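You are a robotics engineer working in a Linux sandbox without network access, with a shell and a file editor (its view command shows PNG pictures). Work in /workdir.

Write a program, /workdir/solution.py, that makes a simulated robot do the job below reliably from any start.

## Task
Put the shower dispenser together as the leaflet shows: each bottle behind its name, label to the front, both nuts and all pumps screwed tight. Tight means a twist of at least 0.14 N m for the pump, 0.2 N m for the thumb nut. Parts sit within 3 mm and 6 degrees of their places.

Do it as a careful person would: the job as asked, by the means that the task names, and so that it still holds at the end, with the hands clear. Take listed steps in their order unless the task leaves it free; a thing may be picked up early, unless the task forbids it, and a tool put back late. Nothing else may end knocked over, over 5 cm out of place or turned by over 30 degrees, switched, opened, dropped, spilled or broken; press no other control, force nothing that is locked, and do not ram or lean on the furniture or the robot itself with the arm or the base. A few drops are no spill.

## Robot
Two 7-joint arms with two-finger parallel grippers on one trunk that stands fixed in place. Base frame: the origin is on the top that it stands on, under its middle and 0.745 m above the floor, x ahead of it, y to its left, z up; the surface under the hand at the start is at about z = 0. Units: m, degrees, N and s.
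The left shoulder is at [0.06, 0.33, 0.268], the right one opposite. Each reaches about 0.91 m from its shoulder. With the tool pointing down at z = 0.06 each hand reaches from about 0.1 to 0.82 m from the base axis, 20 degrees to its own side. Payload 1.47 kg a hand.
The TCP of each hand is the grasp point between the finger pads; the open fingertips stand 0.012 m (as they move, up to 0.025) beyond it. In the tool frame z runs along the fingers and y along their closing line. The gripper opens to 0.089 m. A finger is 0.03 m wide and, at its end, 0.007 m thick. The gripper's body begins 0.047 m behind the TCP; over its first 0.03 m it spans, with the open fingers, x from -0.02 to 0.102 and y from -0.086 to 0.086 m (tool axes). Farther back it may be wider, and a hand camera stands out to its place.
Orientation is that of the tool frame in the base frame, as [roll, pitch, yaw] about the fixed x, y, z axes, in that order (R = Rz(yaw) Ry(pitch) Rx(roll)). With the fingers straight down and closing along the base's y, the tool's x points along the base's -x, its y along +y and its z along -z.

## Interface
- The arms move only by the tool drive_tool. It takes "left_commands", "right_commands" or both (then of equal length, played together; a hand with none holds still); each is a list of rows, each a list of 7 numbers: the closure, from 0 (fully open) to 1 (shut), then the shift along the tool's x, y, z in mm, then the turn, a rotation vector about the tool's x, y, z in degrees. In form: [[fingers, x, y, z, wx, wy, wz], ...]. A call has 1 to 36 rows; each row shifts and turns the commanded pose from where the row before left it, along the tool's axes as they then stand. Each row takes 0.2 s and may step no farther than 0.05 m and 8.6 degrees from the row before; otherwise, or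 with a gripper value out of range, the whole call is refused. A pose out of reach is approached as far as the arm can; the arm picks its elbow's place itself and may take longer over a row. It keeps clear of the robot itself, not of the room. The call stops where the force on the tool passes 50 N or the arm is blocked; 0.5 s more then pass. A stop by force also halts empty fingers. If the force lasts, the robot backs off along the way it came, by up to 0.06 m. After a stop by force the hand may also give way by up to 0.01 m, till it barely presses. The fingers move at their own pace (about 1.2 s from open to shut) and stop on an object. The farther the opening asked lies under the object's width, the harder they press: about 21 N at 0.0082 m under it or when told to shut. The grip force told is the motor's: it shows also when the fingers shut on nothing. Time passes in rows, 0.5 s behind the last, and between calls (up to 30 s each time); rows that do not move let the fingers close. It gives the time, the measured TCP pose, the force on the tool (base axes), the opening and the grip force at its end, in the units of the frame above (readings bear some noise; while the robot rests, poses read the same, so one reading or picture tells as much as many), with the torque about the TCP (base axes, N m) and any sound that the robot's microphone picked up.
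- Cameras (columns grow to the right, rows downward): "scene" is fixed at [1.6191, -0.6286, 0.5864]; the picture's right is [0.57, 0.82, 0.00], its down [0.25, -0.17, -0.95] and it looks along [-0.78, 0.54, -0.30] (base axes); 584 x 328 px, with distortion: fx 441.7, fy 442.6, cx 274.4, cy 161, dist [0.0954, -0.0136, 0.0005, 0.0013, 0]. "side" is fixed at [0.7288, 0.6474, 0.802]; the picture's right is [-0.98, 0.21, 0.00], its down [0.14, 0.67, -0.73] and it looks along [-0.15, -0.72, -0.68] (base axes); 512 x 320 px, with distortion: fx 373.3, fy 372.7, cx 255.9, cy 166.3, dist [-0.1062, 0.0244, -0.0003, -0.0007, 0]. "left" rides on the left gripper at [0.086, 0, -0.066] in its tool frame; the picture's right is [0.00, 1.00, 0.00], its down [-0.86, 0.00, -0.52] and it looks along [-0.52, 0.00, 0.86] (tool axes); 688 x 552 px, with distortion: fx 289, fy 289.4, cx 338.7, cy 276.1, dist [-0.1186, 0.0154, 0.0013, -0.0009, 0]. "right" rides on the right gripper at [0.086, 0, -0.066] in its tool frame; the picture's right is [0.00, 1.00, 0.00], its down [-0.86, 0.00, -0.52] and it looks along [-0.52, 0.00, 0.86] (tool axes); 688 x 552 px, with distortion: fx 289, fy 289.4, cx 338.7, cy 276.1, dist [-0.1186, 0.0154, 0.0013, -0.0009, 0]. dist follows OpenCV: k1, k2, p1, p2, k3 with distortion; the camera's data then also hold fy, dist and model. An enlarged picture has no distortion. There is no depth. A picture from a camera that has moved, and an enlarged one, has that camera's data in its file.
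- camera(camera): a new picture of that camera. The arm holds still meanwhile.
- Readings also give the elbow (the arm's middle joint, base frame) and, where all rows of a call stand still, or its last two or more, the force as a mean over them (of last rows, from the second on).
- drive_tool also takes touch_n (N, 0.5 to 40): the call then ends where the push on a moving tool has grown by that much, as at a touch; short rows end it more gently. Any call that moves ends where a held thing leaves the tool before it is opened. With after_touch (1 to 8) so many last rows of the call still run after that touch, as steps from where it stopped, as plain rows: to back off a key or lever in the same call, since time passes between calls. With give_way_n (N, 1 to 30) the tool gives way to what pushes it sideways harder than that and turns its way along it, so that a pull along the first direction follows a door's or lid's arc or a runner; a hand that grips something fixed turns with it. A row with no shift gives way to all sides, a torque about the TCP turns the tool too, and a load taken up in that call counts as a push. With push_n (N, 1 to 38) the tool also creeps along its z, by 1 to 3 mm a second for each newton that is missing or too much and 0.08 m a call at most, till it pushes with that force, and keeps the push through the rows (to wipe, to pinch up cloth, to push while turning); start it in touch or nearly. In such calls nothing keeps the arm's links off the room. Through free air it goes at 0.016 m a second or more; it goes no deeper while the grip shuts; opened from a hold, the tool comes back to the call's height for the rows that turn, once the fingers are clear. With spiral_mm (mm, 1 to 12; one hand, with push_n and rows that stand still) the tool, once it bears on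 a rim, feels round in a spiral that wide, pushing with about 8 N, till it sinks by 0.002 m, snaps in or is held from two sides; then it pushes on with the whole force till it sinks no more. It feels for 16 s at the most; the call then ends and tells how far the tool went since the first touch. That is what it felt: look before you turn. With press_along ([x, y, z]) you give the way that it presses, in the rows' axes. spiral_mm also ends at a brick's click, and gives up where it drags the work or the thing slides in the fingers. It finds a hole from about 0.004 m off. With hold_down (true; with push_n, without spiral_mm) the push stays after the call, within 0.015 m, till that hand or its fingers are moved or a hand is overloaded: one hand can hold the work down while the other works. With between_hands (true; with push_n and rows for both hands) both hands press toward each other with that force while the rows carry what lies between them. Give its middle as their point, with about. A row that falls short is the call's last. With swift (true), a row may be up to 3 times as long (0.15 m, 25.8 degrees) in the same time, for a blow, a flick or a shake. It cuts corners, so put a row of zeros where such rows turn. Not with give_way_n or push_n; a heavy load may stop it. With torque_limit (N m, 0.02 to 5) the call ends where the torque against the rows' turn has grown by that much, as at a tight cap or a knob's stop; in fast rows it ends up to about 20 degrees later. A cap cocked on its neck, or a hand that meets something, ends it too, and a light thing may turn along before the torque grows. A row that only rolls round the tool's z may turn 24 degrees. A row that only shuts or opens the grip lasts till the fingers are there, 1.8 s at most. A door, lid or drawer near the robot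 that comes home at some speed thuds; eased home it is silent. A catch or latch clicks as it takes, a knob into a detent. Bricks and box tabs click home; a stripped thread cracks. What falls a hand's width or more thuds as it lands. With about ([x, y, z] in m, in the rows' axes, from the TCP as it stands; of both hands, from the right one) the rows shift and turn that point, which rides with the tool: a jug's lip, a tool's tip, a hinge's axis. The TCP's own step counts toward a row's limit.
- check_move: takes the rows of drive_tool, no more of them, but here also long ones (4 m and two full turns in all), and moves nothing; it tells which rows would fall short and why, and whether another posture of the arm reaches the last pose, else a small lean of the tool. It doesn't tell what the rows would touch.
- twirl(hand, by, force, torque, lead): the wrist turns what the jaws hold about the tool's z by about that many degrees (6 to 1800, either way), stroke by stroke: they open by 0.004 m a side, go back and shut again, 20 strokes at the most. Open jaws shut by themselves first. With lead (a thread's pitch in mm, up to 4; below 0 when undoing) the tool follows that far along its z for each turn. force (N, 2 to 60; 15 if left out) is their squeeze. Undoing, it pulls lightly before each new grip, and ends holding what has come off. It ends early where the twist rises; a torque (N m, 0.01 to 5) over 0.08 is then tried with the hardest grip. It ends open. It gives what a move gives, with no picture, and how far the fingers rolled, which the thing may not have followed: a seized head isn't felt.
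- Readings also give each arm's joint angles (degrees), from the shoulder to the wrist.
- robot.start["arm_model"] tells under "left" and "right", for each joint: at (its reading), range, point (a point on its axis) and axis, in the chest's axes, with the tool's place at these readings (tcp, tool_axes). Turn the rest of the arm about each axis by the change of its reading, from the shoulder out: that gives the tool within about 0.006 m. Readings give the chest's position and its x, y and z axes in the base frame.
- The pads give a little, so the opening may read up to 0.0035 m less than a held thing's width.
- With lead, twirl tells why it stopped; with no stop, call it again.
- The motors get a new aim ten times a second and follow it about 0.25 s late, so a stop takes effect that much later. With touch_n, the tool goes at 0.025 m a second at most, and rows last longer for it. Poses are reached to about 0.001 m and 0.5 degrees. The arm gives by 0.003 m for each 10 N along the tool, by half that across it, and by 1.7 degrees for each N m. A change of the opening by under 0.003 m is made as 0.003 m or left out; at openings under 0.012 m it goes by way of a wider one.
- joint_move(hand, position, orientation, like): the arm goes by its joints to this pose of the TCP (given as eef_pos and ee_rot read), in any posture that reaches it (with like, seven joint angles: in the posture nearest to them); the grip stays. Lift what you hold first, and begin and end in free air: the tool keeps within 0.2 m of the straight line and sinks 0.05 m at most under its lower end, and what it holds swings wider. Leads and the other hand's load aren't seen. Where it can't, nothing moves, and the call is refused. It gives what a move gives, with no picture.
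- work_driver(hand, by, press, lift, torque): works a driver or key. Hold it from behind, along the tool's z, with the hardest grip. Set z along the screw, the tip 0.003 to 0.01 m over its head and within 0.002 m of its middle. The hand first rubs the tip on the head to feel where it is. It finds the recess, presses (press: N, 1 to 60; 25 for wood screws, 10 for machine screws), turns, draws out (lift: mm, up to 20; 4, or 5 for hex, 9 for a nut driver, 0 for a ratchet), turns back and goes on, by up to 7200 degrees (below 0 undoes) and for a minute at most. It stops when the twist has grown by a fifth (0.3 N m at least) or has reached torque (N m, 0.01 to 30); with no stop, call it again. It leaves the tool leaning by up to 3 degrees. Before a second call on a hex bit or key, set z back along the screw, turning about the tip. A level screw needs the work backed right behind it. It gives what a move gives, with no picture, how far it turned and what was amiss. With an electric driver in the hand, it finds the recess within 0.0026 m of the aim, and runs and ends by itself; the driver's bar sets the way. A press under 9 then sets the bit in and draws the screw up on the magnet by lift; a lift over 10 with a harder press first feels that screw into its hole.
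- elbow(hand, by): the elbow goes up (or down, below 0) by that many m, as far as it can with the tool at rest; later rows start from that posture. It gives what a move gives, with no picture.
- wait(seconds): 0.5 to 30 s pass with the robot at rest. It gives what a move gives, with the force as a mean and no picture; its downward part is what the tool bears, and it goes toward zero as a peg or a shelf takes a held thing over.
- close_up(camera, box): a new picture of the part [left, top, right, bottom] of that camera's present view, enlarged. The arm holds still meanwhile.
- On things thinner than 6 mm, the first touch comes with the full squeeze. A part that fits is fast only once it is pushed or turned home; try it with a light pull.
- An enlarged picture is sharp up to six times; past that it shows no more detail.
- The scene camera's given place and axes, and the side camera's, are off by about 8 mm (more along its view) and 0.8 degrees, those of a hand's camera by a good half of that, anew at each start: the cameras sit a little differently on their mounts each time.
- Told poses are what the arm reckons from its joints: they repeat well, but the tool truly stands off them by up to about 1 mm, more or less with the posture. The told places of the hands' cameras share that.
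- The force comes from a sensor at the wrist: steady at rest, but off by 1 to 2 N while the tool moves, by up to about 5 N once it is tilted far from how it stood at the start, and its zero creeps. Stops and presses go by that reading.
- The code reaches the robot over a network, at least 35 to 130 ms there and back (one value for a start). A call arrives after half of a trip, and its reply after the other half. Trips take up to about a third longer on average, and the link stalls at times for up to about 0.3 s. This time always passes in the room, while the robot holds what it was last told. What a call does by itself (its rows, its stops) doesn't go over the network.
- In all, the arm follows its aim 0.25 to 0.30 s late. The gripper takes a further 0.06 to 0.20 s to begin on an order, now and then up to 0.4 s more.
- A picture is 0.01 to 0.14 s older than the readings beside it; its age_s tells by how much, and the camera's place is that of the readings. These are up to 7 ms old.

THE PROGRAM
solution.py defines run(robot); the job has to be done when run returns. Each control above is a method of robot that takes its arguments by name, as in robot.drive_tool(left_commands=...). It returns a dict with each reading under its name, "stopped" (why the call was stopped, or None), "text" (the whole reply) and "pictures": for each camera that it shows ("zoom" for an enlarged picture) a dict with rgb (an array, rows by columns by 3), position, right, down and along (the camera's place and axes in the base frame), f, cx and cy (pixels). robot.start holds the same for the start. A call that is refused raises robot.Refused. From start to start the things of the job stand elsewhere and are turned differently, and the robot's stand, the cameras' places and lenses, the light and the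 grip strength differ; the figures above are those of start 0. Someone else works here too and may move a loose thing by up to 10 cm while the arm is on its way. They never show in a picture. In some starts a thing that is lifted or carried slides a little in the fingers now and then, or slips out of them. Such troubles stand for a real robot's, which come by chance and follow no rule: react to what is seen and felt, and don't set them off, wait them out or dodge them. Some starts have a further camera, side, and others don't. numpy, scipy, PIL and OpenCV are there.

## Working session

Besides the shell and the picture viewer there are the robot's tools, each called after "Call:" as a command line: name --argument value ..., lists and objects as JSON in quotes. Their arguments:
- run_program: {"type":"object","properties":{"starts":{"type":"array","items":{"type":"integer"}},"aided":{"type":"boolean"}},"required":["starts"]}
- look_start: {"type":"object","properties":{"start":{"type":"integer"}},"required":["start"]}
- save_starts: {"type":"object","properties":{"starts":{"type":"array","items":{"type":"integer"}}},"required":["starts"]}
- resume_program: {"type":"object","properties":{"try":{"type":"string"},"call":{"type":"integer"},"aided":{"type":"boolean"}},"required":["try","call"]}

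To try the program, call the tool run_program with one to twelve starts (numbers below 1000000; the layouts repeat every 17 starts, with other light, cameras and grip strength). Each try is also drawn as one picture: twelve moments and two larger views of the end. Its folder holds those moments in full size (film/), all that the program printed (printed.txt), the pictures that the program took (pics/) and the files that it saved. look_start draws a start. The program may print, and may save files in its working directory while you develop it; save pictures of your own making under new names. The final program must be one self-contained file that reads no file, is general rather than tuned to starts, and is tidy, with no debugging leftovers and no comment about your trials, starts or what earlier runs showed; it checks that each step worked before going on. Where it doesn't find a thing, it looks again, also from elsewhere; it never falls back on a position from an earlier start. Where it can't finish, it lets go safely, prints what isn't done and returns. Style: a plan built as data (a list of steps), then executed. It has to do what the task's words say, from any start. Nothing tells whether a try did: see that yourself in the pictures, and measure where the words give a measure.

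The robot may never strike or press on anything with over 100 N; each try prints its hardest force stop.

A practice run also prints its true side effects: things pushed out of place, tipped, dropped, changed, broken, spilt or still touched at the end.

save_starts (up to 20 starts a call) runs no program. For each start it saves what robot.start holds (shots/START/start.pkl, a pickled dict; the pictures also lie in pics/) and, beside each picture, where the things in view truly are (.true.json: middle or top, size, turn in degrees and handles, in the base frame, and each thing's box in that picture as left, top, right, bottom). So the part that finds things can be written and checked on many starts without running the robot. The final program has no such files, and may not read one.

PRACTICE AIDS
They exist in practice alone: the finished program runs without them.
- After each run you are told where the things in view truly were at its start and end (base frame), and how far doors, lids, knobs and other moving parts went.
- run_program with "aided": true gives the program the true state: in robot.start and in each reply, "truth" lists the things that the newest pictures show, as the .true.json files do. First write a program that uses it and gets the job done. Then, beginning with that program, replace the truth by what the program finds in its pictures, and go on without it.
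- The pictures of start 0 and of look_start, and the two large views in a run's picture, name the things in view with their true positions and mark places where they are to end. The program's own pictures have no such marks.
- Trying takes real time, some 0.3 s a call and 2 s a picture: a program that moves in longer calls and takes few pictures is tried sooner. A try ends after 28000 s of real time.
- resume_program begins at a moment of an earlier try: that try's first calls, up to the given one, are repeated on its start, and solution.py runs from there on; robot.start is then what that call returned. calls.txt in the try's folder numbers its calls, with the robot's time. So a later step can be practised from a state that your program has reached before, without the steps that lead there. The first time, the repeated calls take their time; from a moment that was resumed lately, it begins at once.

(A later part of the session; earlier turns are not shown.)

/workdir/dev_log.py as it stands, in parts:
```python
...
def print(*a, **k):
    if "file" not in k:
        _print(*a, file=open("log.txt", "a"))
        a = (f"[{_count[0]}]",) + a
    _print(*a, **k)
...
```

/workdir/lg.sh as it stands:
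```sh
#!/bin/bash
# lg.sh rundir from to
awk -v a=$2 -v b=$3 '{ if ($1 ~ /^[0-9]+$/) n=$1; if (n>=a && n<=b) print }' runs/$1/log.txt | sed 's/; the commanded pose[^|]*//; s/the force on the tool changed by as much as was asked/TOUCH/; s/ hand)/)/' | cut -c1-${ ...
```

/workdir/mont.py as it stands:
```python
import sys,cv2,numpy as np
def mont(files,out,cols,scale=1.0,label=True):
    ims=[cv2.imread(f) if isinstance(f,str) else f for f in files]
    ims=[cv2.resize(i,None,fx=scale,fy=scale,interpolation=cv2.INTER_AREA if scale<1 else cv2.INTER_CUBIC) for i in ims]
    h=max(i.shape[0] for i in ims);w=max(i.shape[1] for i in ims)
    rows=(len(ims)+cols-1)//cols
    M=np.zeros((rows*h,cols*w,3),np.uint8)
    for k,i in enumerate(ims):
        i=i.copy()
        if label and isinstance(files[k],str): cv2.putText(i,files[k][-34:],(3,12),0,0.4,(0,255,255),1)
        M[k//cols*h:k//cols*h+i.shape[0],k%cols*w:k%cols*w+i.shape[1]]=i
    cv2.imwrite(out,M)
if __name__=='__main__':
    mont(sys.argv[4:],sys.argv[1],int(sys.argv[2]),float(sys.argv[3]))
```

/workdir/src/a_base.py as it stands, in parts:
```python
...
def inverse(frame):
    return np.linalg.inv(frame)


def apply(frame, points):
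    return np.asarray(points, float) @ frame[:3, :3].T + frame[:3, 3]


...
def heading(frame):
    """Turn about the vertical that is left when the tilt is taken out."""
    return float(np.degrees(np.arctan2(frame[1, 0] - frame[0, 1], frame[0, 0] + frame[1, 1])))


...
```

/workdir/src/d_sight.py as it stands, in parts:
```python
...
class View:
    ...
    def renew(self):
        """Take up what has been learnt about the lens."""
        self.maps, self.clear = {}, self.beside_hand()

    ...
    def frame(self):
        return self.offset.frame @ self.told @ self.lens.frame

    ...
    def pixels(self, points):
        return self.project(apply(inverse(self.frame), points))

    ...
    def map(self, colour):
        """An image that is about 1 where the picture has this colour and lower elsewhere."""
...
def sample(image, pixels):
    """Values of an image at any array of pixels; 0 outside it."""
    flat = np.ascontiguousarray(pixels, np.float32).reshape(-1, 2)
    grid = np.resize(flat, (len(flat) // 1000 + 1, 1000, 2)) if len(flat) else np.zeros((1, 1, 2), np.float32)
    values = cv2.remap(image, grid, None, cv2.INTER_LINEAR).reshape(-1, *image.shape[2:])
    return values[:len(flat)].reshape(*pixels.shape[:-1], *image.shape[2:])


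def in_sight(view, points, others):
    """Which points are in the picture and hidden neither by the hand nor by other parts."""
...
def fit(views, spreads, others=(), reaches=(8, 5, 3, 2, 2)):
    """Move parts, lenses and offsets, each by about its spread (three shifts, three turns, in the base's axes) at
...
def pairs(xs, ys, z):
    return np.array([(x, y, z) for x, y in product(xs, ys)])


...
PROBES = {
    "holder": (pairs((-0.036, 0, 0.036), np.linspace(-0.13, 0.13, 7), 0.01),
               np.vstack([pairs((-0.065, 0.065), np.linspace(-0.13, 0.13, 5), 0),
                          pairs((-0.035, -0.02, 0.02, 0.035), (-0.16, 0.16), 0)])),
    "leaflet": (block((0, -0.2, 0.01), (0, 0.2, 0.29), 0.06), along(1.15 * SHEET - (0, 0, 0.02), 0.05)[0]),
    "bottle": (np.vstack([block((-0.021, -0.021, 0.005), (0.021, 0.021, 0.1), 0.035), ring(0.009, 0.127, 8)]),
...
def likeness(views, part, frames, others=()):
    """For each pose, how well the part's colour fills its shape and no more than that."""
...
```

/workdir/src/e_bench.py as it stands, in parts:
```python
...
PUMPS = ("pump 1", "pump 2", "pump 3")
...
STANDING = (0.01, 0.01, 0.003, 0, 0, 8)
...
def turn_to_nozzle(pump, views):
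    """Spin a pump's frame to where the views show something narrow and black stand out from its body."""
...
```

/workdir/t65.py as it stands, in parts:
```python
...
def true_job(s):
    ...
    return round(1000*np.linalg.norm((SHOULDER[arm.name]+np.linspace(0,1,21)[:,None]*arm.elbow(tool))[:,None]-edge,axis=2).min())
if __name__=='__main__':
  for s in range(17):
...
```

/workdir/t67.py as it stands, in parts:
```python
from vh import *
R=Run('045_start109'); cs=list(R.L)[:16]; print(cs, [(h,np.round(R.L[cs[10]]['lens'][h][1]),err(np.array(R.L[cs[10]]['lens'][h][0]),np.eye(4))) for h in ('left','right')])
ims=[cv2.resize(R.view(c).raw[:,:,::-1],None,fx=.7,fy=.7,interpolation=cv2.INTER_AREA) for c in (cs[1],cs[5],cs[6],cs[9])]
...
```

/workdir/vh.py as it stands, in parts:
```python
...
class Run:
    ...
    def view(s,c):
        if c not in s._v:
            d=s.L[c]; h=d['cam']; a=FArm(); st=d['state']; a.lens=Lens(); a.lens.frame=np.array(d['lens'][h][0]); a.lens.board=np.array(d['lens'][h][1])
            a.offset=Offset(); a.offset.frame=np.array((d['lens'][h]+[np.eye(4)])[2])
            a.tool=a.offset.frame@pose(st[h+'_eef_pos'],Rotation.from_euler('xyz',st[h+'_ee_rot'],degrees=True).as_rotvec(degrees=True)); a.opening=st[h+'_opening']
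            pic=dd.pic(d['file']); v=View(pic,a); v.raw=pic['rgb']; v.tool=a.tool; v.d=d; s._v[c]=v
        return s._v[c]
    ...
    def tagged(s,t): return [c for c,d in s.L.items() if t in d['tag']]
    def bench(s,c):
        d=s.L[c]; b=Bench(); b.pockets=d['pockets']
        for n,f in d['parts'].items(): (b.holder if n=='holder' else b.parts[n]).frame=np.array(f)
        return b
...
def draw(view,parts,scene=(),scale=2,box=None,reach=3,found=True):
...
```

```bash
cd /workdir && ./lg.sh 047_start87 332 358 300; echo; ./lg.sh 047_start99 116 134 300; echo;  ./lg.sh 047_start97 42 46 200
```

```text
332 635 r drive 12 {'swift': 1.0} [0.4494, -0.1273, 0.1029] [-179.9, -30.0, -3.2] F [0.3, 0.3, 0.6] M [-0.06, 0.07, 0.0] op 0.0415 0.1 j [40, -14, -67, 92] 
333 camera right take<grasp_for_goal
  # recheck thumb nut 1 0.86 {'thumb nut 1': 0.86} [0.0, 0.5, -0.0, -1.7, 0.3, -0.0]
334 636 r drive 2  [0.4525, -0.1293, 0.0992] [-179.9, -30.0, -1.8] F [0.3, 0.2, 0.3] M [-0.05, 0.05, 0.0] op 0.0415 0.1 j [40, -14, -69, 92] 
335 640 r drive 16 {'touch_n': 5.0} [0.488, -0.1308, 0.0383] [179.8, -30.4, -1.6] F [-0.2, 0.1, 0.4] M [-0.03, 0.0, 0.01] op 0.0415 0.1 j [41, -20, -92, 115] 
336 641 r drive 1  [0.488, -0.1307, 0.0382] [179.8, -30.4, -1.6] F [-0.2, 0.5, 0.4] M [-0.03, -0.01, 0.02] op 0.0253 23.7 j [41, -20, -92, 115] 
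337 643 r drive 4  [0.4873, -0.1311, 0.0678] [179.8, -30.3, -1.7] F [0.3, 0.3, -0.4] M [-0.05, 0.05, 0.0] op 0.0253 23.5 j [41, -19, -79, 101] 
338 646 r drive 13  [0.5034, -0.1854, 0.0673] [179.6, -30.4, 86.8] F [0.2, 0.4, -0.1] M [-0.1, 0.03, 0.03] op 0.0253 23.5 j [-18, 23, -156, 75] 
339 camera right look_at_load<set_aside
  # in_fingers thumb nut 1 None {'thumb nut 1': 0.14} [-0.3, 0.2, 0.1, -0.7, -0.2, 0.0]
340 648 r drive 4  [0.5028, -0.1861, 0.0502] [179.6, -30.4, 86.3] F [0.0, -0.2, 0.2] M [-0.04, 0.0, 0.03] op 0.0253 24.2 j [-16, 20, -152, 72] 
341 650 r drive 7 {'touch_n': 3.0} [0.5028, -0.1857, 0.0381] [179.7, -30.4, 86.0] F [0.0, -0.1, 1.0] M [-0.1, 0.06, 0.05] op 0.0253 23.6 j [-16, 19, -152, 70] stopped in row 7 (right): TOUCH
342 651 r drive 1  [0.5028, -0.1856, 0.0381] [179.7, -30.4, 86.0] F [0.3, 0.2, 0.6] M [-0.08, 0.05, 0.05] op 0.0365 0.0 j [-16, 19, -152, 70] 
343 652 r drive 4  [0.5001, -0.2163, 0.0903] [179.7, -30.4, 86.0] F [-0.1, 0.0, 0.4] M [-0.06, -0.01, 0.02] op 0.0365 0.0 j [-18, 18, -152, 70] 
344 655 r drive 9 {'swift': 1.0} [0.4414, -0.131, 0.3203] [-179.8, 0.0, 162.4] F [0.4, 0.1, 0.2] M [-0.04, 0.06, 0.02] op 0.0887 0.0 j [36, -13, -175, 41] 
345 camera right look_from<look_around
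346 657 r drive 9 {'swift': 1.0} [0.4938, -0.1113, 0.3196] [179.9, -0.1, 109.5] F [-0.1, -0.4, 0.7] M [0.04, -0.01, 0.02] op 0.0887 0.1 j [30, -8, -175, 95] right hand out of reach, approached as far as the arm can: row 5 (row 5: joint 5, 6 at its end (1 is at the shoulder); short by 0.016 m and 13.
347 658 r drive 2  [0.4937, -0.1113, 0.3197] [179.9, -0.1, 109.6] F [0.0, -0.4, 0.6] M [0.04, 0.0, 0.02] op 0.0887 0.0 j [30, -8, -175, 94] 
348 659 r drive 13  [0.4949, -0.112, 0.3204] [179.8, -0.1, 107.6] F [0.1, -0.1, 0.2] M [0.0, 0.01, 0.02] op 0.0887 0.0 j [30, -8, -175, 96] right hand out of reach, approached as far as the arm can: row 2 (row 2: joint 5, 6 at its end (1 is at the shoulder); short by 0.005 m and 4.0 degrees)
set thumb nut 1 on its thread: the right hand did not arrive (out of reach)
  # STEP set thumb nut 1 on its thread
349 661 r drive 7 {'swift': 1.0} [0.4411, -0.1314, 0.32] [179.6, 0.0, 162.6] F [0.3, 0.2, 0.3] M [-0.04, 0.05, 0.02] op 0.0887 0.0 j [33, -9, -176, 42] 
350 camera right look_from<look_around
351 664 r drive 9 {'swift': 1.0} [0.4975, -0.1102, 0.3193] [179.5, -0.1, 105.7] F [0.5, 0.1, 0.3] M [-0.03, 0.07, 0.02] op 0.0887 0.0 j [30, -8, -175, 99] right hand out of reach, approached as far as the arm can: row 5 (row 5: joint 5, 6 at its end (1 is at the shoulder); short by 0.014 m and 11.0 
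352 664 r drive 2  [0.4972, -0.11, 0.3191] [179.5, 0.0, 105.8] F [0.5, 0.1, 0.2] M [-0.03, 0.07, 0.02] op 0.0887 0.0 j [30, -8, -175, 98] 
353 666 r drive 12  [0.4977, -0.111, 0.3189] [179.5, 0.0, 103.8] F [0.1, 0.1, 0.2] M [-0.04, 0.0, 0.02] op 0.0887 0.1 j [30, -8, -175, 100] right hand out of reach, approached as far as the arm can: row 2 (row 2: joint 5, 6 at its end (1 is at the shoulder); short by 0.006 m and 4.0 degrees)
set thumb nut 1 on its thread: the right hand did not arrive (out of reach)
  # STEP set thumb nut 1 on its thread
354 668 r drive 7 {'swift': 1.0} [0.4408, -0.1308, 0.3203] [179.7, 0.0, 162.3] F [0.2, -0.1, 0.1] M [0.01, 0.03, 0.01] op 0.0887 0.1 j [33, -9, -176, 42] 
355 camera right look_from<look_around
356 670 r drive 9 {'swift': 1.0} [0.4977, -0.1101, 0.319] [179.5, -0.2, 105.2] F [0.1, 0.2, 0.0] M [-0.05, 0.01, 0.02] op 0.0887 0.2 j [29, -6, -176, 99] right hand out of reach, approached as far as the arm can: row 5 (row 5: joint 5, 6 at its end (1 is at the shoulder); short by 0.014 m and 11.0 d
357 671 r drive 2  [0.4975, -0.1101, 0.3189] [179.5, -0.2, 105.3] F [0.0, 0.2, -0.1] M [-0.04, 0.0, 0.02] op 0.0887 0.1 j [29, -6, -176, 99] 
358 672 r drive 12  [0.4983, -0.1094, 0.3199] [179.6, -0.2, 103.5] F [0.2, 0.3, -0.1] M [-0.07, 0.03, 0.03] op 0.0887 0.0 j [29, -7, -176, 101] right hand out of reach, approached as far as the arm can: row 2 (row 2: joint 5, 6 at its end (1 is at the shoulder); short by 0.006 m and 4.0 degrees)
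set thumb nut 1 on its thread: the right hand did not arrive (out of reach)
  # STEP set thumb nut 1 on its thread

116 264 r drive 12  [0.3922, -0.2395, 0.36] [179.6, -30.7, 8.5] F [0.0, 0.0, -0.4] M [0.0, 0.03, 0.0] op 0.0232 24.8 j [58, -24, -40, 40] 
117 266 r joint 0  [0.4486, -0.2364, 0.3603] [-179.9, 0.0, 0.7] F [0.0, -0.3, -0.5] M [0.04, 0.02, 0.0] op 0.0232 24.9 j [13, 0, 0, 13] 
118 268 r joint 0  [0.4483, -0.2368, 0.3604] [179.9, 59.7, 0.6] F [0.0, 0.3, -0.5] M [-0.02, -0.01, 0.03] op 0.0232 24.8 j [-10, 36, 3, 32] 
119 269 r elbow 0 {'by': 0.2} [0.4484, -0.2367, 0.3603] [179.7, 59.7, 0.4] F [-0.2, 0.1, -0.6] M [0.0, -0.01, 0.02] op 0.0232 24.8 j [-3, 21, 7, 25] right hand out of reach, approached as far as the arm can: row 1
120 271 r drive 8  [0.4774, -0.2295, 0.19] [179.8, 59.9, 0.6] F [0.0, -0.2, -0.5] M [0.01, -0.01, -0.01] op 0.0232 24.4 j [-2, 19, 1, 18] 
121 camera right look_at_load<set_aside
  # in_fingers shower gel bottle None {'shower gel bottle': 0.41} [0.2, 0.0, -0.4, 0.9, -0.1, -0.1]
122 273 r drive 4  [0.4754, -0.2302, 0.1728] [-179.7, 59.5, 1.0] F [-0.1, 0.0, -0.5] M [0.01, -0.01, 0.01] op 0.0232 24.9 j [-3, 19, 1, 17] 
123 276 r drive 13 {'touch_n': 3.0} [0.4757, -0.2299, 0.1412] [179.9, 58.8, 0.6] F [0.1, 0.2, 0.3] M [0.01, 0.05, 0.01] op 0.0232 24.8 j [-3, 18, 0, 16] stopped in row 13 (right): TOUCH
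124 277 r drive 1  [0.4757, -0.2299, 0.1411] [179.8, 58.8, 0.6] F [0.1, 0.2, -0.2] M [0.0, 0.03, 0.03] op 0.0365 0.1 j [-3, 18, 0, 16] 
125 278 r drive 4  [0.524, -0.229, 0.1699] [179.9, 58.6, 0.5] F [0.0, 0.2, -0.2] M [0.0, 0.01, 0.03] op 0.0365 0.1 j [4, 17, -2, 17] right hand out of reach, approached as far as the arm can: row 3 (row 3: the arm is stretched; short by 0.005 m and 0.0 degrees)
126 279 r drive 2  [0.5232, -0.229, 0.1698] [179.8, 58.9, 0.5] F [0.0, 0.3, -0.2] M [-0.02, 0.02, 0.04] op 0.0365 0.1 j [4, 17, -2, 17] 
127 280 r drive 3  [0.5225, -0.2294, 0.1696] [179.8, 59.0, 0.5] F [0.1, 0.1, 0.0] M [0.01, 0.0, 0.02] op 0.0365 0.1 j [3, 18, -2, 17] right hand out of reach, approached as far as the arm can: row 1 (row 1: the arm is stretched; short by 0.004 m and 0.0 degrees)
stand the shower gel bottle behind its name: the right hand did not arrive (out of reach)
128 282 r drive 4  [0.5049, -0.2424, 0.2016] [179.9, 58.8, 0.6] F [0.3, 0.1, -0.1] M [0.01, 0.03, 0.02] op 0.0365 0.1 j [-1, 19, -1, 17] 
  # STEP stand the shower gel bottle behind its name
129 284 r drive 6 {'swift': 1.0} [0.4656, -0.2499, 0.3199] [179.8, 58.8, 0.5] F [0.1, 0.0, -0.3] M [0.01, 0.04, 0.01] op 0.0505 0.1 j [-3, 19, 3, 19] 
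130 286 r joint 0  [0.4638, -0.2303, 0.3198] [-180.0, 0.2, 90.1] F [0.1, 0.0, 0.2] M [0.01, 0.02, 0.0] op 0.0505 0.2 j [19, -5, -1, -75] 
131 288 r drive 5  [0.4633, -0.2299, 0.2145] [-179.9, -0.4, 90.1] F [0.1, -0.1, 0.2] M [0.02, 0.0, 0.0] op 0.0505 0.1 j [19, -5, 0, -76] 
132 camera right take<fit_part
  # recheck shower gel bottle 0.91 {'shower gel bottle': 0.91} [0.9, -0.2, -0.1, 0.0, 0.0, 0.7]
133 289 r drive 2  [0.4646, -0.2288, 0.2095] [179.8, 0.0, 90.6] F [0.1, -0.1, 0.3] M [0.02, 0.02, 0.01] op 0.0505 0.0 j [19, -5, -1, -76] 
134 293 r drive 16 {'touch_n': 5.0} [0.4643, -0.2287, 0.1393] [179.8, 0.0, 90.6] F [0.2, 0.0, 0.4] M [0.0, 0.02, 0.01] op 0.0505 0.1 j [19, -5, 0, -76] 

42 camera right look_from<look_around
  # find shampoo bottle True {'shampoo bottle': 0.94} ('at', [62.2, -249.5, -1.7, -0.0, -0.0, 32.5])
  # find shower gel bottle True {'shower gel bottle': 0.51} ('at', [-56.0, -185.2, -1.3, -0.0, -0.0, -2.2])
  # find hand soap bottle True {'hand soap bottle': 0.92} ('at', [135.4, -316.9, -1.5, -0.0, -0.0, 4.2])
43 93 r drive 2 {'swift': 1.0} [0.2011, -0.1616, 0.3205] [179.9, 0.2, -175.1] F [0.2, -0.2, 0.2] M [0.03, 0.03, 0.01] op 0.0888 0.1 j [103, -27, -25, -100] 
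44 98 r joint 0  [0.2705, -0.2983, 0.3203] [-179.8, -0.1, -131.0] F [0.0, -0.1, -0.1] M [0.0, 0.0, 0.01] op 0.0888 0.1 j [2, 4, 3, 135] 
45 100 r drive 5  [0.2688, -0.2983, 0.2112] [179.9, 0.1, -130.4] F [0.0, 0.0, 0.2] M [-0.01, 0.0, 0.01] op 0.0888 0.0 j [3, 5, 4, 135] 
46 camera right look_from<look_at_front
  # find locking bar True {'locking bar': 0.63} ('at', [140.5, -0.0, 11.4, -0.0, 0.0, 180.0])
  # find thumb nut 1 True {'thumb nut 1': 0.91} ('at', [55.2, 190.5, -0.1, -0.0, 0.0, 52.2])
  # find thumb nut 2 True {'thumb nut 2': 0.93} ('at', [135.5, 190.4, -0.1, -0.0, -0.0, 34.1])
  # find pump 1 True {'pump 1': 0.77} ('at', [44.9, 270.3, 112.4, -0.0, 0.0, 89.5])
  # find pump 2 True {'pump 2': 0.89} ('at', [120.0, 270.3, 112.5, -0.0, 0.0, 89.6])
  # find pump 3 True {'pump 3': 0.77} ('at', [-30.2, 270.4, 112.1, -0.0, -0.0, -86.7])
  # STEP stand the shampoo bottle behind its name
```

```bash
cd /workdir && cat > t76.py <<'EOF'
from vh import *
from mont import mont
R=Run('047_start97'); first=R.tagged('take')[0]; last=R.L[first]; B=R.bench(first)
views=R.views(25,31)
for v in views:
    h=v.d['cam']; l=last['lens'][h]; v.lens.frame=np.array(l[0]); v.lens.board=np.array(l[1]); v.offset.frame=np.array(l[2]); v.renew()
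P=[B.parts[n] for n in PUMPS]
print([ (round(fit(views,{q:STANDING},B.known)[q],2), likeness(views,q,q.frame[None],[]).round(2).tolist()) for q in P], views[0].lens.board)
ims=[draw(v,P,B.known,2,480) for v in views]
for v in views:
    v.raw=np.repeat((np.clip(v.map('black'),0,1)*255).astype(np.uint8)[...,None],3,2); ims.append(draw(v,P,B.known,2,480,found=False))
mont(ims,'v/u.png',4)
EOF
python t76.py
```

```text
[(0.72, [0.3100000023841858]), (0.97, [0.25]), (0.89, [0.3400000035762787])] [106.5  94.3  79.2]
```

View /workdir/v/u.png

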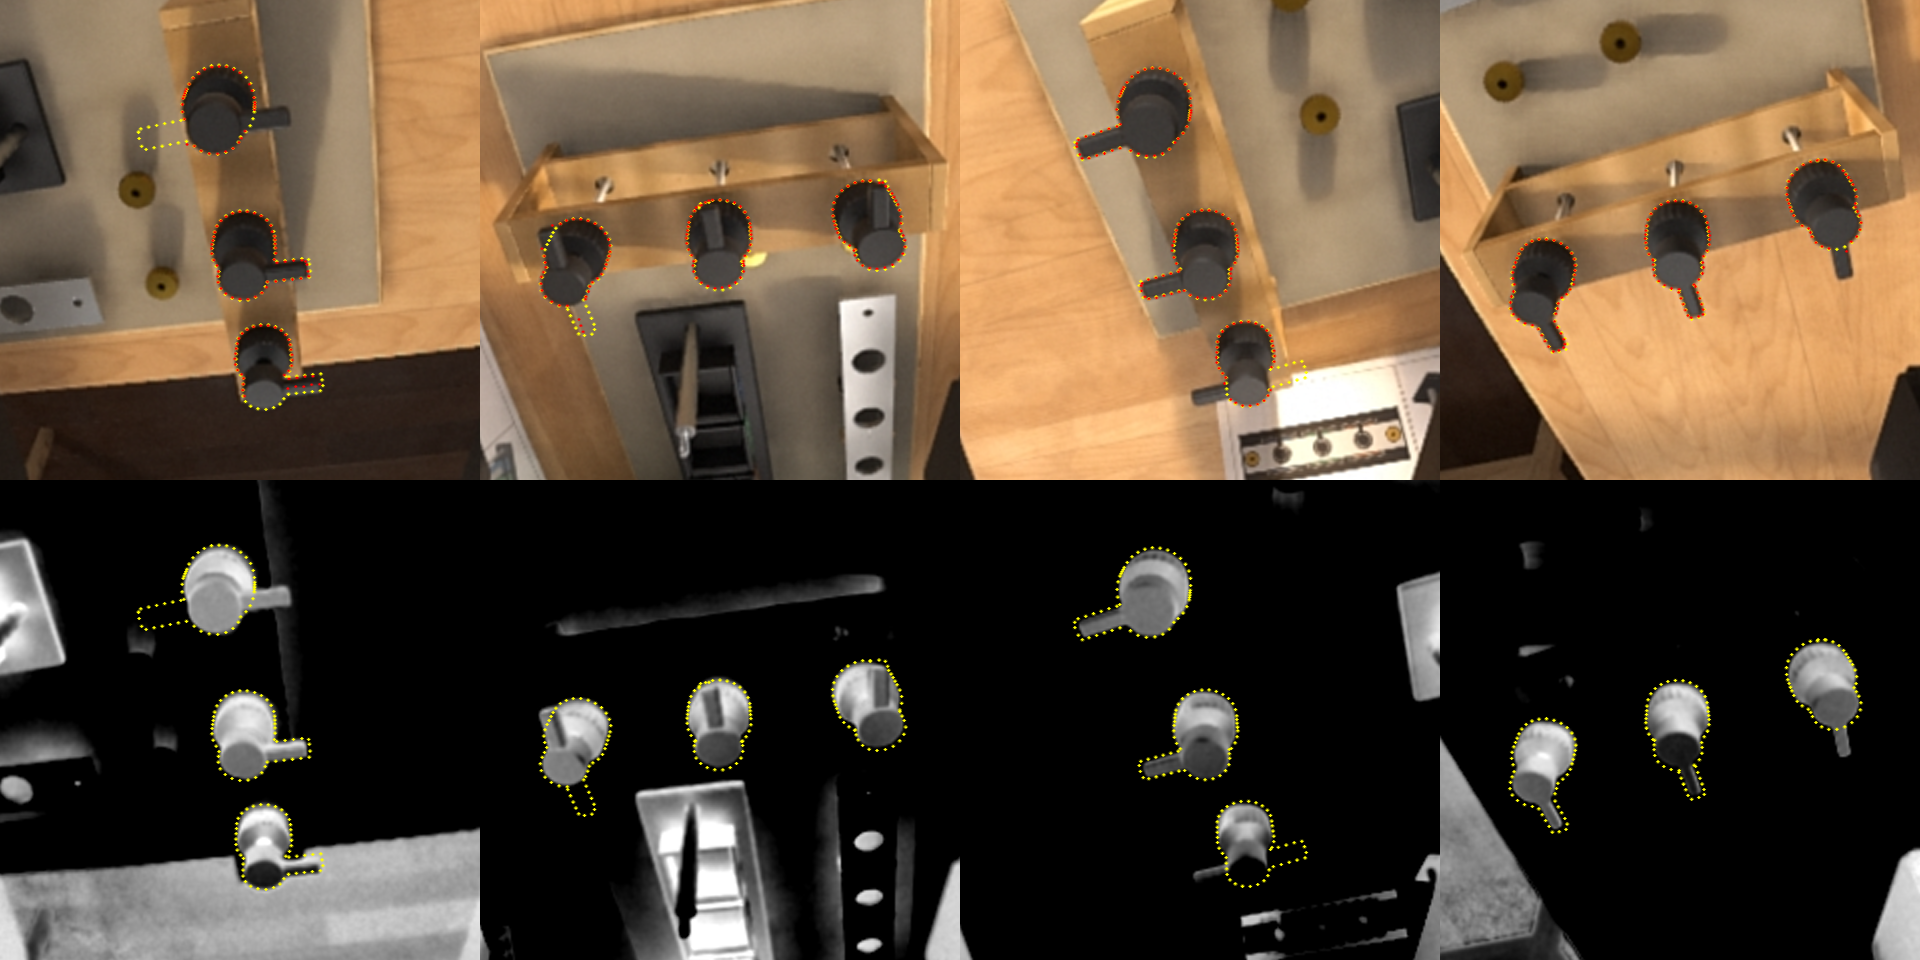

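```bash
cd /workdir && cat > t77.py <<'EOF'
"""replay of the pump/nut/bottle/bar finding; prints margins"""
from t65 import *
def load(rn):
    R=Run(rn); cs=[c for c in R.L if 'look_around' in R.L[c]['tag']]
    first=R.tagged('take')[0]; last=R.L[first]; cs=[c for c in cs if c<first]; views=[R.view(c) for c in cs]
    for v in views:
        h=v.d['cam']; l=last['lens'][h]+[np.eye(4)]; v.lens.frame=np.array(l[0]); v.lens.board=np.array(l[1]); v.offset.frame=np.array(l[2]); v.renew()
    return R,views,R.bench(first)
def num(rn): return int(rn.split('start')[1].split('_')[0])
RUNS=list({num(r):r[5:] for r in sorted(glob.glob('runs/0*')) if len(glob.glob(r+'/pics/*'))>100 and '045_start109' not in r}.values())
def true_parts(s):
    return true_job(s%17).bench
if __name__=='__main__':
  for rn in RUNS[int(sys.argv[1])::2]:
    R,views,B=load(rn); T=true_parts(num(rn)); out=[]
    board=apply(B.holder.frame,pairs(np.linspace(-.09,.18,12),np.linspace(-.35,.35,30),0))
    gains=[np.median(sample(v.rgb,v.pixels(board))[in_sight(v,board,[])].mean(1))/v.lens.board.mean() for v in views[:16]]
    pcs=[np.percentile(v.rgb[v.clear>0],65)/v.lens.board.mean() for v in views[:16]]
    pv=views[8:12]
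    for n in PUMPS:
        q=replace(B.parts[n],frame=T.parts[n].frame); m=fit(pv,{q:STANDING},[B.holder])[q]; l=likeness(pv,q,q.frame[None],[B.holder])[0]
        f=q.frame; turn_to_nozzle(q,pv); e1=heading(inverse(f)@q.frame); turn_to_nozzle(q,views); e2=heading(inverse(f)@q.frame)
        out.append(f'{m:.2f}+{l:.2f} {e1:.0f}/{e2:.0f}')
    print(rn,num(rn)%17,len(views),' | '.join(out),'gain',np.round([min(gains),max(gains)],2).tolist(),'p65/gain',np.round(np.percentile(np.divide(pcs,gains),[0,50,100]),2).tolist(),flush=True)
EOF
(python t77.py 0 > /tmp/a0.txt &  python t77.py 1 > /tmp/a1.txt; wait); sort /tmp/a0.txt /tmp/a1.txt
```

```text
036_start19 2 16 0.94+0.47 5/5 | 0.96+0.64 5/5 | 0.87+0.47 -0/-0 gain [0.89, 1.03] p65/gain [1.06, 1.2, 1.39]
036_start23 6 16 0.95+0.52 -5/5 | 0.96+0.38 5/5 | 0.90+0.46 5/5 gain [0.85, 1.03] p65/gain [1.05, 1.22, 1.45]
036_start32 15 16 0.93+0.53 -5/-5 | 0.93+0.56 5/5 | 0.91+0.55 0/5 gain [0.86, 1.28] p65/gain [1.08, 1.19, 1.35]
036_start4 4 16 0.94+0.61 5/5 | 0.93+0.75 0/0 | 0.88+0.56 -5/-0 gain [0.83, 1.06] p65/gain [1.08, 1.17, 1.35]
037_start47 13 16 0.96+0.60 5/5 | 0.94+0.70 -5/5 | 0.86+0.55 -0/-0 gain [0.81, 0.96] p65/gain [1.1, 1.24, 1.34]
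037_start48 14 16 0.95+0.58 5/5 | 0.96+0.67 5/5 | 0.89+0.54 0/0 gain [0.78, 0.94] p65/gain [1.12, 1.2, 1.36]
037_start49 15 20 0.87+0.54 5/5 | 0.96+0.47 5/5 | 0.95+0.57 0/5 gain [0.82, 1.12] p65/gain [1.09, 1.22, 1.34]
037_start50 16 16 0.96+0.64 5/5 | 0.95+0.67 0/0 | 0.88+0.57 -0/-0 gain [0.8, 0.97] p65/gain [1.04, 1.18, 1.36]
037_start51 0 16 0.94+0.56 5/5 | 0.96+0.68 5/5 | 0.86+0.54 0/5 gain [0.78, 0.98] p65/gain [1.14, 1.22, 1.32]
037_start52 1 16 0.95+0.58 5/5 | 0.94+0.69 5/-0 | 0.89+0.61 -5/-0 gain [0.78, 0.94] p65/gain [1.02, 1.19, 1.33]
037_start53 2 16 0.96+0.57 5/5 | 0.95+0.66 0/5 | 0.88+0.60 -5/-0 gain [0.77, 0.95] p65/gain [1.03, 1.21, 1.35]
037_start54 3 16 0.96+0.50 5/5 | 0.92+0.68 -0/-0 | 0.86+0.63 0/0 gain [0.81, 1.08] p65/gain [1.09, 1.21, 1.43]
042_start55 4 16 0.93+0.64 5/5 | 0.94+0.72 5/-0 | 0.86+0.56 -5/-0 gain [0.78, 0.93] p65/gain [1.07, 1.22, 1.33]
042_start56 5 16 0.94+0.53 -5/5 | 0.95+0.64 5/5 | 0.84+0.53 -5/5 gain [0.8, 0.94] p65/gain [1.03, 1.25, 1.51]
042_start57 6 16 0.94+0.56 -5/5 | 0.96+0.41 -5/5 | 0.88+0.48 5/5 gain [0.82, 0.99] p65/gain [1.14, 1.3, 1.51]
042_start58 7 16 0.94+0.53 5/5 | 0.95+0.65 5/5 | 0.87+0.55 -5/5 gain [0.8, 0.97] p65/gain [1.07, 1.19, 1.3]
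042_start59 8 16 0.96+0.58 5/5 | 0.95+0.68 5/5 | 0.87+0.54 -5/-5 gain [0.79, 0.96] p65/gain [1.02, 1.18, 1.31]
042_start61 10 16 0.94+0.62 5/5 | 0.96+0.69 -0/5 | 0.88+0.54 -0/-0 gain [0.8, 1.02] p65/gain [1.06, 1.18, 1.29]
042_start62 11 16 0.93+0.65 5/5 | 0.94+0.71 0/0 | 0.88+0.64 5/5 gain [0.76, 0.94] p65/gain [1.06, 1.19, 1.3]
043_start64 13 16 0.94+0.60 5/5 | 0.97+0.69 -5/5 | 0.87+0.55 -0/-0 gain [0.81, 0.94] p65/gain [1.07, 1.23, 1.33]
043_start66 15 16 0.94+0.52 -5/-5 | 0.96+0.46 -5/5 | 0.91+0.53 -5/5 gain [0.79, 1.0] p65/gain [1.11, 1.23, 1.38]
043_start69 1 16 0.96+0.50 -5/5 | 0.95+0.64 5/5 | 0.88+0.54 0/0 gain [0.84, 0.99] p65/gain [1.05, 1.22, 1.43]
043_start78 10 16 0.94+0.66 5/5 | 0.96+0.73 0/0 | 0.89+0.60 -5/-0 gain [0.79, 0.96] p65/gain [1.07, 1.19, 1.34]
044_start63 12 16 0.96+0.66 -0/5 | 0.94+0.46 5/5 | 0.88+0.56 5/5 gain [0.76, 1.06] p65/gain [1.07, 1.28, 1.42]
044_start67 16 24 0.95+0.68 0/0 | 0.97+0.57 0/0 | 0.94+0.62 0/0 gain [0.88, 1.09] p65/gain [0.93, 1.2, 1.45]
044_start71 3 16 0.93+0.59 5/5 | 0.95+0.69 -0/-0 | 0.86+0.56 -5/5 gain [0.81, 1.03] p65/gain [1.04, 1.16, 1.3]
044_start77 9 16 0.93+0.63 5/5 | 0.95+0.71 0/5 | 0.88+0.57 -5/-5 gain [0.78, 0.95] p65/gain [1.08, 1.18, 1.36]
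044_start8 8 16 0.97+0.56 5/5 | 0.96+0.70 -0/5 | 0.89+0.57 -5/5 gain [0.75, 0.94] p65/gain [1.08, 1.2, 1.29]
045_start102 0 16 0.93+0.56 5/5 | 0.93+0.70 -0/-0 | 0.85+0.54 -0/-0 gain [0.88, 1.04] p65/gain [1.02, 1.24, 1.38]
045_start103 1 16 0.94+0.44 -5/5 | 0.95+0.61 5/5 | 0.88+0.48 -0/-0 gain [0.82, 1.02] p65/gain [1.03, 1.22, 1.39]
045_start104 2 16 0.95+0.52 -0/5 | 0.97+0.63 5/5 | 0.86+0.52 -5/5 gain [0.79, 0.97] p65/gain [1.02, 1.21, 1.42]
045_start107 5 16 0.93+0.54 -0/5 | 0.93+0.65 5/5 | 0.82+0.60 0/5 gain [0.76, 1.03] p65/gain [1.03, 1.22, 1.33]
045_start115 13 16 0.94+0.70 5/-0 | 0.92+0.72 0/0 | 0.85+0.64 -5/5 gain [0.76, 0.93] p65/gain [1.03, 1.19, 1.35]
045_start116 14 16 0.92+0.69 5/5 | 0.95+0.69 -0/5 | 0.87+0.55 -5/-5 gain [0.7, 0.98] p65/gain [1.08, 1.19, 1.31]
046_start108 6 16 0.95+0.67 -0/5 | 0.93+0.50 5/5 | 0.88+0.57 5/5 gain [0.78, 0.93] p65/gain [1.05, 1.27, 1.37]
046_start109 7 16 0.93+0.53 5/5 | 0.95+0.64 5/-0 | 0.85+0.50 5/5 gain [0.79, 0.98] p65/gain [1.05, 1.24, 1.38]
046_start110 8 16 0.93+0.66 5/5 | 0.94+0.71 -0/-0 | 0.85+0.55 -5/5 gain [0.77, 0.95] p65/gain [1.04, 1.18, 1.3]
046_start111 9 16 0.95+0.55 5/5 | 0.95+0.68 5/5 | 0.86+0.56 -5/5 gain [0.79, 0.95] p65/gain [1.04, 1.21, 1.37]
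046_start112 10 16 0.95+0.70 -0/-0 | 0.93+0.70 -0/-0 | 0.86+0.58 0/5 gain [0.79, 0.95] p65/gain [1.03, 1.2, 1.34]
046_start113 11 16 0.95+0.60 5/5 | 0.93+0.71 -0/-0 | 0.84+0.56 5/-0 gain [0.76, 0.98] p65/gain [1.03, 1.2, 1.36]
046_start114 12 16 0.95+0.61 -5/-5 | 0.96+0.42 5/5 | 0.88+0.49 5/5 gain [0.84, 0.98] p65/gain [1.11, 1.25, 1.47]
046_start60 9 16 0.95+0.52 -5/-0 | 0.96+0.60 5/5 | 0.88+0.53 -0/5 gain [0.78, 1.0] p65/gain [1.08, 1.19, 1.36]
047_start86 1 16 0.96+0.50 -5/5 | 0.95+0.61 5/5 | 0.88+0.53 -5/5 gain [0.79, 0.98] p65/gain [1.02, 1.21, 1.39]
047_start87 2 16 0.92+0.54 -0/5 | 0.95+0.64 5/5 | 0.85+0.53 -0/-0 gain [0.75, 0.95] p65/gain [1.03, 1.22, 1.41]
047_start90 5 16 0.94+0.51 -5/-0 | 0.96+0.64 5/5 | 0.88+0.54 -5/-5 gain [0.81, 0.96] p65/gain [1.04, 1.24, 1.37]
047_start91 6 16 0.93+0.59 -5/-0 | 0.94+0.46 -5/5 | 0.90+0.50 5/5 gain [0.77, 1.02] p65/gain [1.04, 1.27, 1.52]
047_start95 10 16 0.90+0.59 5/-0 | 0.94+0.71 0/0 | 0.83+0.57 5/-0 gain [0.81, 0.98] p65/gain [1.04, 1.18, 1.35]
047_start96 11 16 0.95+0.47 5/5 | 0.95+0.62 5/5 | 0.86+0.49 0/0 gain [0.84, 0.99] p65/gain [1.05, 1.23, 1.41]
047_start97 12 16 0.94+0.32 5/-175 | 0.97+0.25 5/5 | 0.89+0.34 5/5 gain [0.83, 1.18] p65/gain [1.07, 1.21, 1.72]
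047_start99 14 16 0.96+0.65 5/5 | 0.95+0.70 -0/-0 | 0.87+0.55 -5/5 gain [0.75, 0.92] p65/gain [1.03, 1.22, 1.39]
```

```bash
cd /workdir && cat > t78.py <<'EOF'
"""levels of the pumps against the picture's own brightness"""
from t77 import *
rows=[]
for rn in RUNS:
    R,views,B=load(rn); T=true_parts(num(rn))
    board=apply(B.holder.frame,pairs(np.linspace(-.09,.18,12),np.linspace(-.35,.35,30),0))
    for v in views[:16]:
        P=np.vstack([apply(T.parts[n].frame,PROBES['pump'][0][12:]) for n in PUMPS]); s=in_sight(v,P,[])
        if s.mean()<.6: continue
        b=v.lens.board.mean(); bl=sample(v.rgb,v.pixels(board))[in_sight(v,board,B.known)].mean(1)/b
        px=v.rgb[v.clear>0].mean(1)/b
        rows.append([num(rn),np.median(sample(v.rgb,v.pixels(P))[s].mean(1))/b,np.median(bl),np.percentile(bl,8),*np.percentile(px,[50,65,80]),px.mean()])
np.save('/tmp/lv.npy',rows)
EOF
python t78.py; python - <<'EOF'
import numpy as np
r=np.load('/tmp/lv.npy'); np.set_printoptions(precision=2,suppress=True,linewidth=160)
print(len(r)); print(r[np.argsort(-r[:,1])[:14]])
for name,g in [('none',np.ones(len(r))),('board',r[:,2]),('p50',r[:,4]),('p65',r[:,5]),('sqrt65',r[:,5]**.5),('p80',r[:,6]),('mean',r[:,7])]:
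    g=g/np.median(g); print(name,'head',np.percentile(r[:,1]/g,[1,50,95,99,100]),'board shade',np.percentile(r[:,3]/g,[0,1,5,50]))
EOF
```

```text
468
[[ 66.     0.76   1.03   0.68   1.09   1.22   1.4    1.02]
 [ 97.     0.75   1.12   0.72   1.39   1.64   1.85   1.33]
 [104.     0.75   0.97   0.61   1.02   1.11   1.29   0.93]
 [ 57.     0.72   0.93   0.6    0.98   1.18   1.4    0.96]
 [ 91.     0.71   0.95   0.66   1.05   1.2    1.33   0.97]
 [ 61.     0.7    1.05   0.67   1.05   1.17   1.32   0.96]
 [ 57.     0.7    0.98   0.68   1.1    1.23   1.37   1.  ]
 [ 97.     0.69   1.3    0.86   1.18   1.5    1.79   1.24]
 [ 60.     0.69   1.04   0.66   1.03   1.16   1.33   0.95]
 [ 97.     0.68   1.12   0.74   1.07   1.29   1.68   1.12]
 [ 97.     0.68   1.01   0.7    1.31   1.73   1.88   1.25]
 [ 23.     0.68   1.01   0.67   1.04   1.23   1.47   1.04]
 [ 19.     0.68   0.98   0.76   0.98   1.08   1.35   0.96]
 [ 56.     0.68   0.9    0.58   0.95   1.05   1.2    0.87]]
none head [0.32 0.5  0.64 0.7  0.76] board shade [0.48 0.51 0.54 0.63]
board head [0.34 0.49 0.63 0.69 0.73] board shade [0.5  0.54 0.56 0.63]
p50 head [0.32 0.49 0.65 0.73 0.76] board shade [0.47 0.52 0.55 0.64]
p65 head [0.33 0.49 0.64 0.69 0.75] board shade [0.45 0.51 0.55 0.64]
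sqrt65 head [0.33 0.49 0.63 0.69 0.75] board shade [0.5  0.52 0.55 0.64]
p80 head [0.33 0.49 0.63 0.7  0.73] board shade [0.47 0.51 0.55 0.63]
mean head [0.32 0.49 0.64 0.69 0.74] board shade [0.43 0.52 0.54 0.64]
```

```bash
cd /workdir; ls; wc -l src/*; cat build.sh; cat ed1.py
```

```text
ba0.py
build.sh
c004.npy
dd.py
dev_bar.py
dev_behind.py
dev_drop.py
dev_exp1.py
dev_exp2.py
dev_exp3.py
dev_exp4.py
dev_log.py
dev_nopump.py
dev_noscrew.py
dev_rack.py
dev_stage.py
dev_truth_bench.py
e10.py
e11.py
e12.py
e13.py
e14.py
e15.py
e16.py
e17.py
e18.py
e19.py
e2.py
e20.py
e21.py
e22.py
e23.py
e3.py
e5.py
e6.py
e7.py
e8.py
e9.py
ed1.py
falls.py
fk.py
lg.sh
lib0.py
lib1.py
m1.py
m2.py
m3.py
mock.py
mont.py
off.py
pics
runs
shots
solution.py
src
src_v1
src_v2
src_v3
src_v4
src_v5
src_v6
src_v7
src_v8
src_v9
st1.py
start0
t1.py
t10.py
t11.py
t12.py
t13.py
t14.py
t15.py
t16.py
t17.py
t18.py
t19.py
t2.py
t20.py
t21.py
t22.py
t23.py
t24.py
t25.py
t26.py
t3.py
t30.py
t31.py
t32.py
t33.py
t34.py
t35.py
t36.py
t37.py
t38.py
t39.py
t4.py
t40.py
t41.py
t42.py
t43.py
t44.py
t45.py
t46.py
t5.py
t50.py
t51.py
t52.py
t53.py
t54.py
t55.py
t6.py
t60.py
t61.py
t62.py
t63.py
t64.py
t65.py
t66.py
t67.py
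t68.py
t69.py
t7.py
t70.py
t71.py
t72.py
t73.py
t74.py
t75.py
t76.py
t77.py
t78.py
t8.py
t9.py
truth_tab.py
v
vh.py
  136 src/a_base.py
  210 src/b_arm.py
   93 src/c_space.py
  363 src/d_sight.py
  404 src/e_bench.py
  503 src/f_hands.py
  305 src/g_job.py
 2014 total
#!/bin/bash
cd /workdir; cat src/[a-g]_*.py "$@" > solution.py; python3 -c "import ast;ast.parse(open('solution.py').read())"; python3 -m pyflakes solution.py 2>/dev/null; wc -l solution.py
import re,os
def _p(f): return f if os.path.exists(f) else f'/workdir/src/{f}.py'
def sub(f, a, b):
    f=_p(f); s = open(f).read(); assert s.count(a) == 1, (f, s.count(a), a[:60]); open(f, 'w').write(s.replace(a, b))
def cut(f, a, z, b):
    f=_p(f); s = open(f).read(); assert s.count(a) == 1, (f, s.count(a), a[:60]); i = s.index(a); j = s.index(z, i) if z else len(s); open(f, 'w').write(s[:i] + b + s[j:])
```

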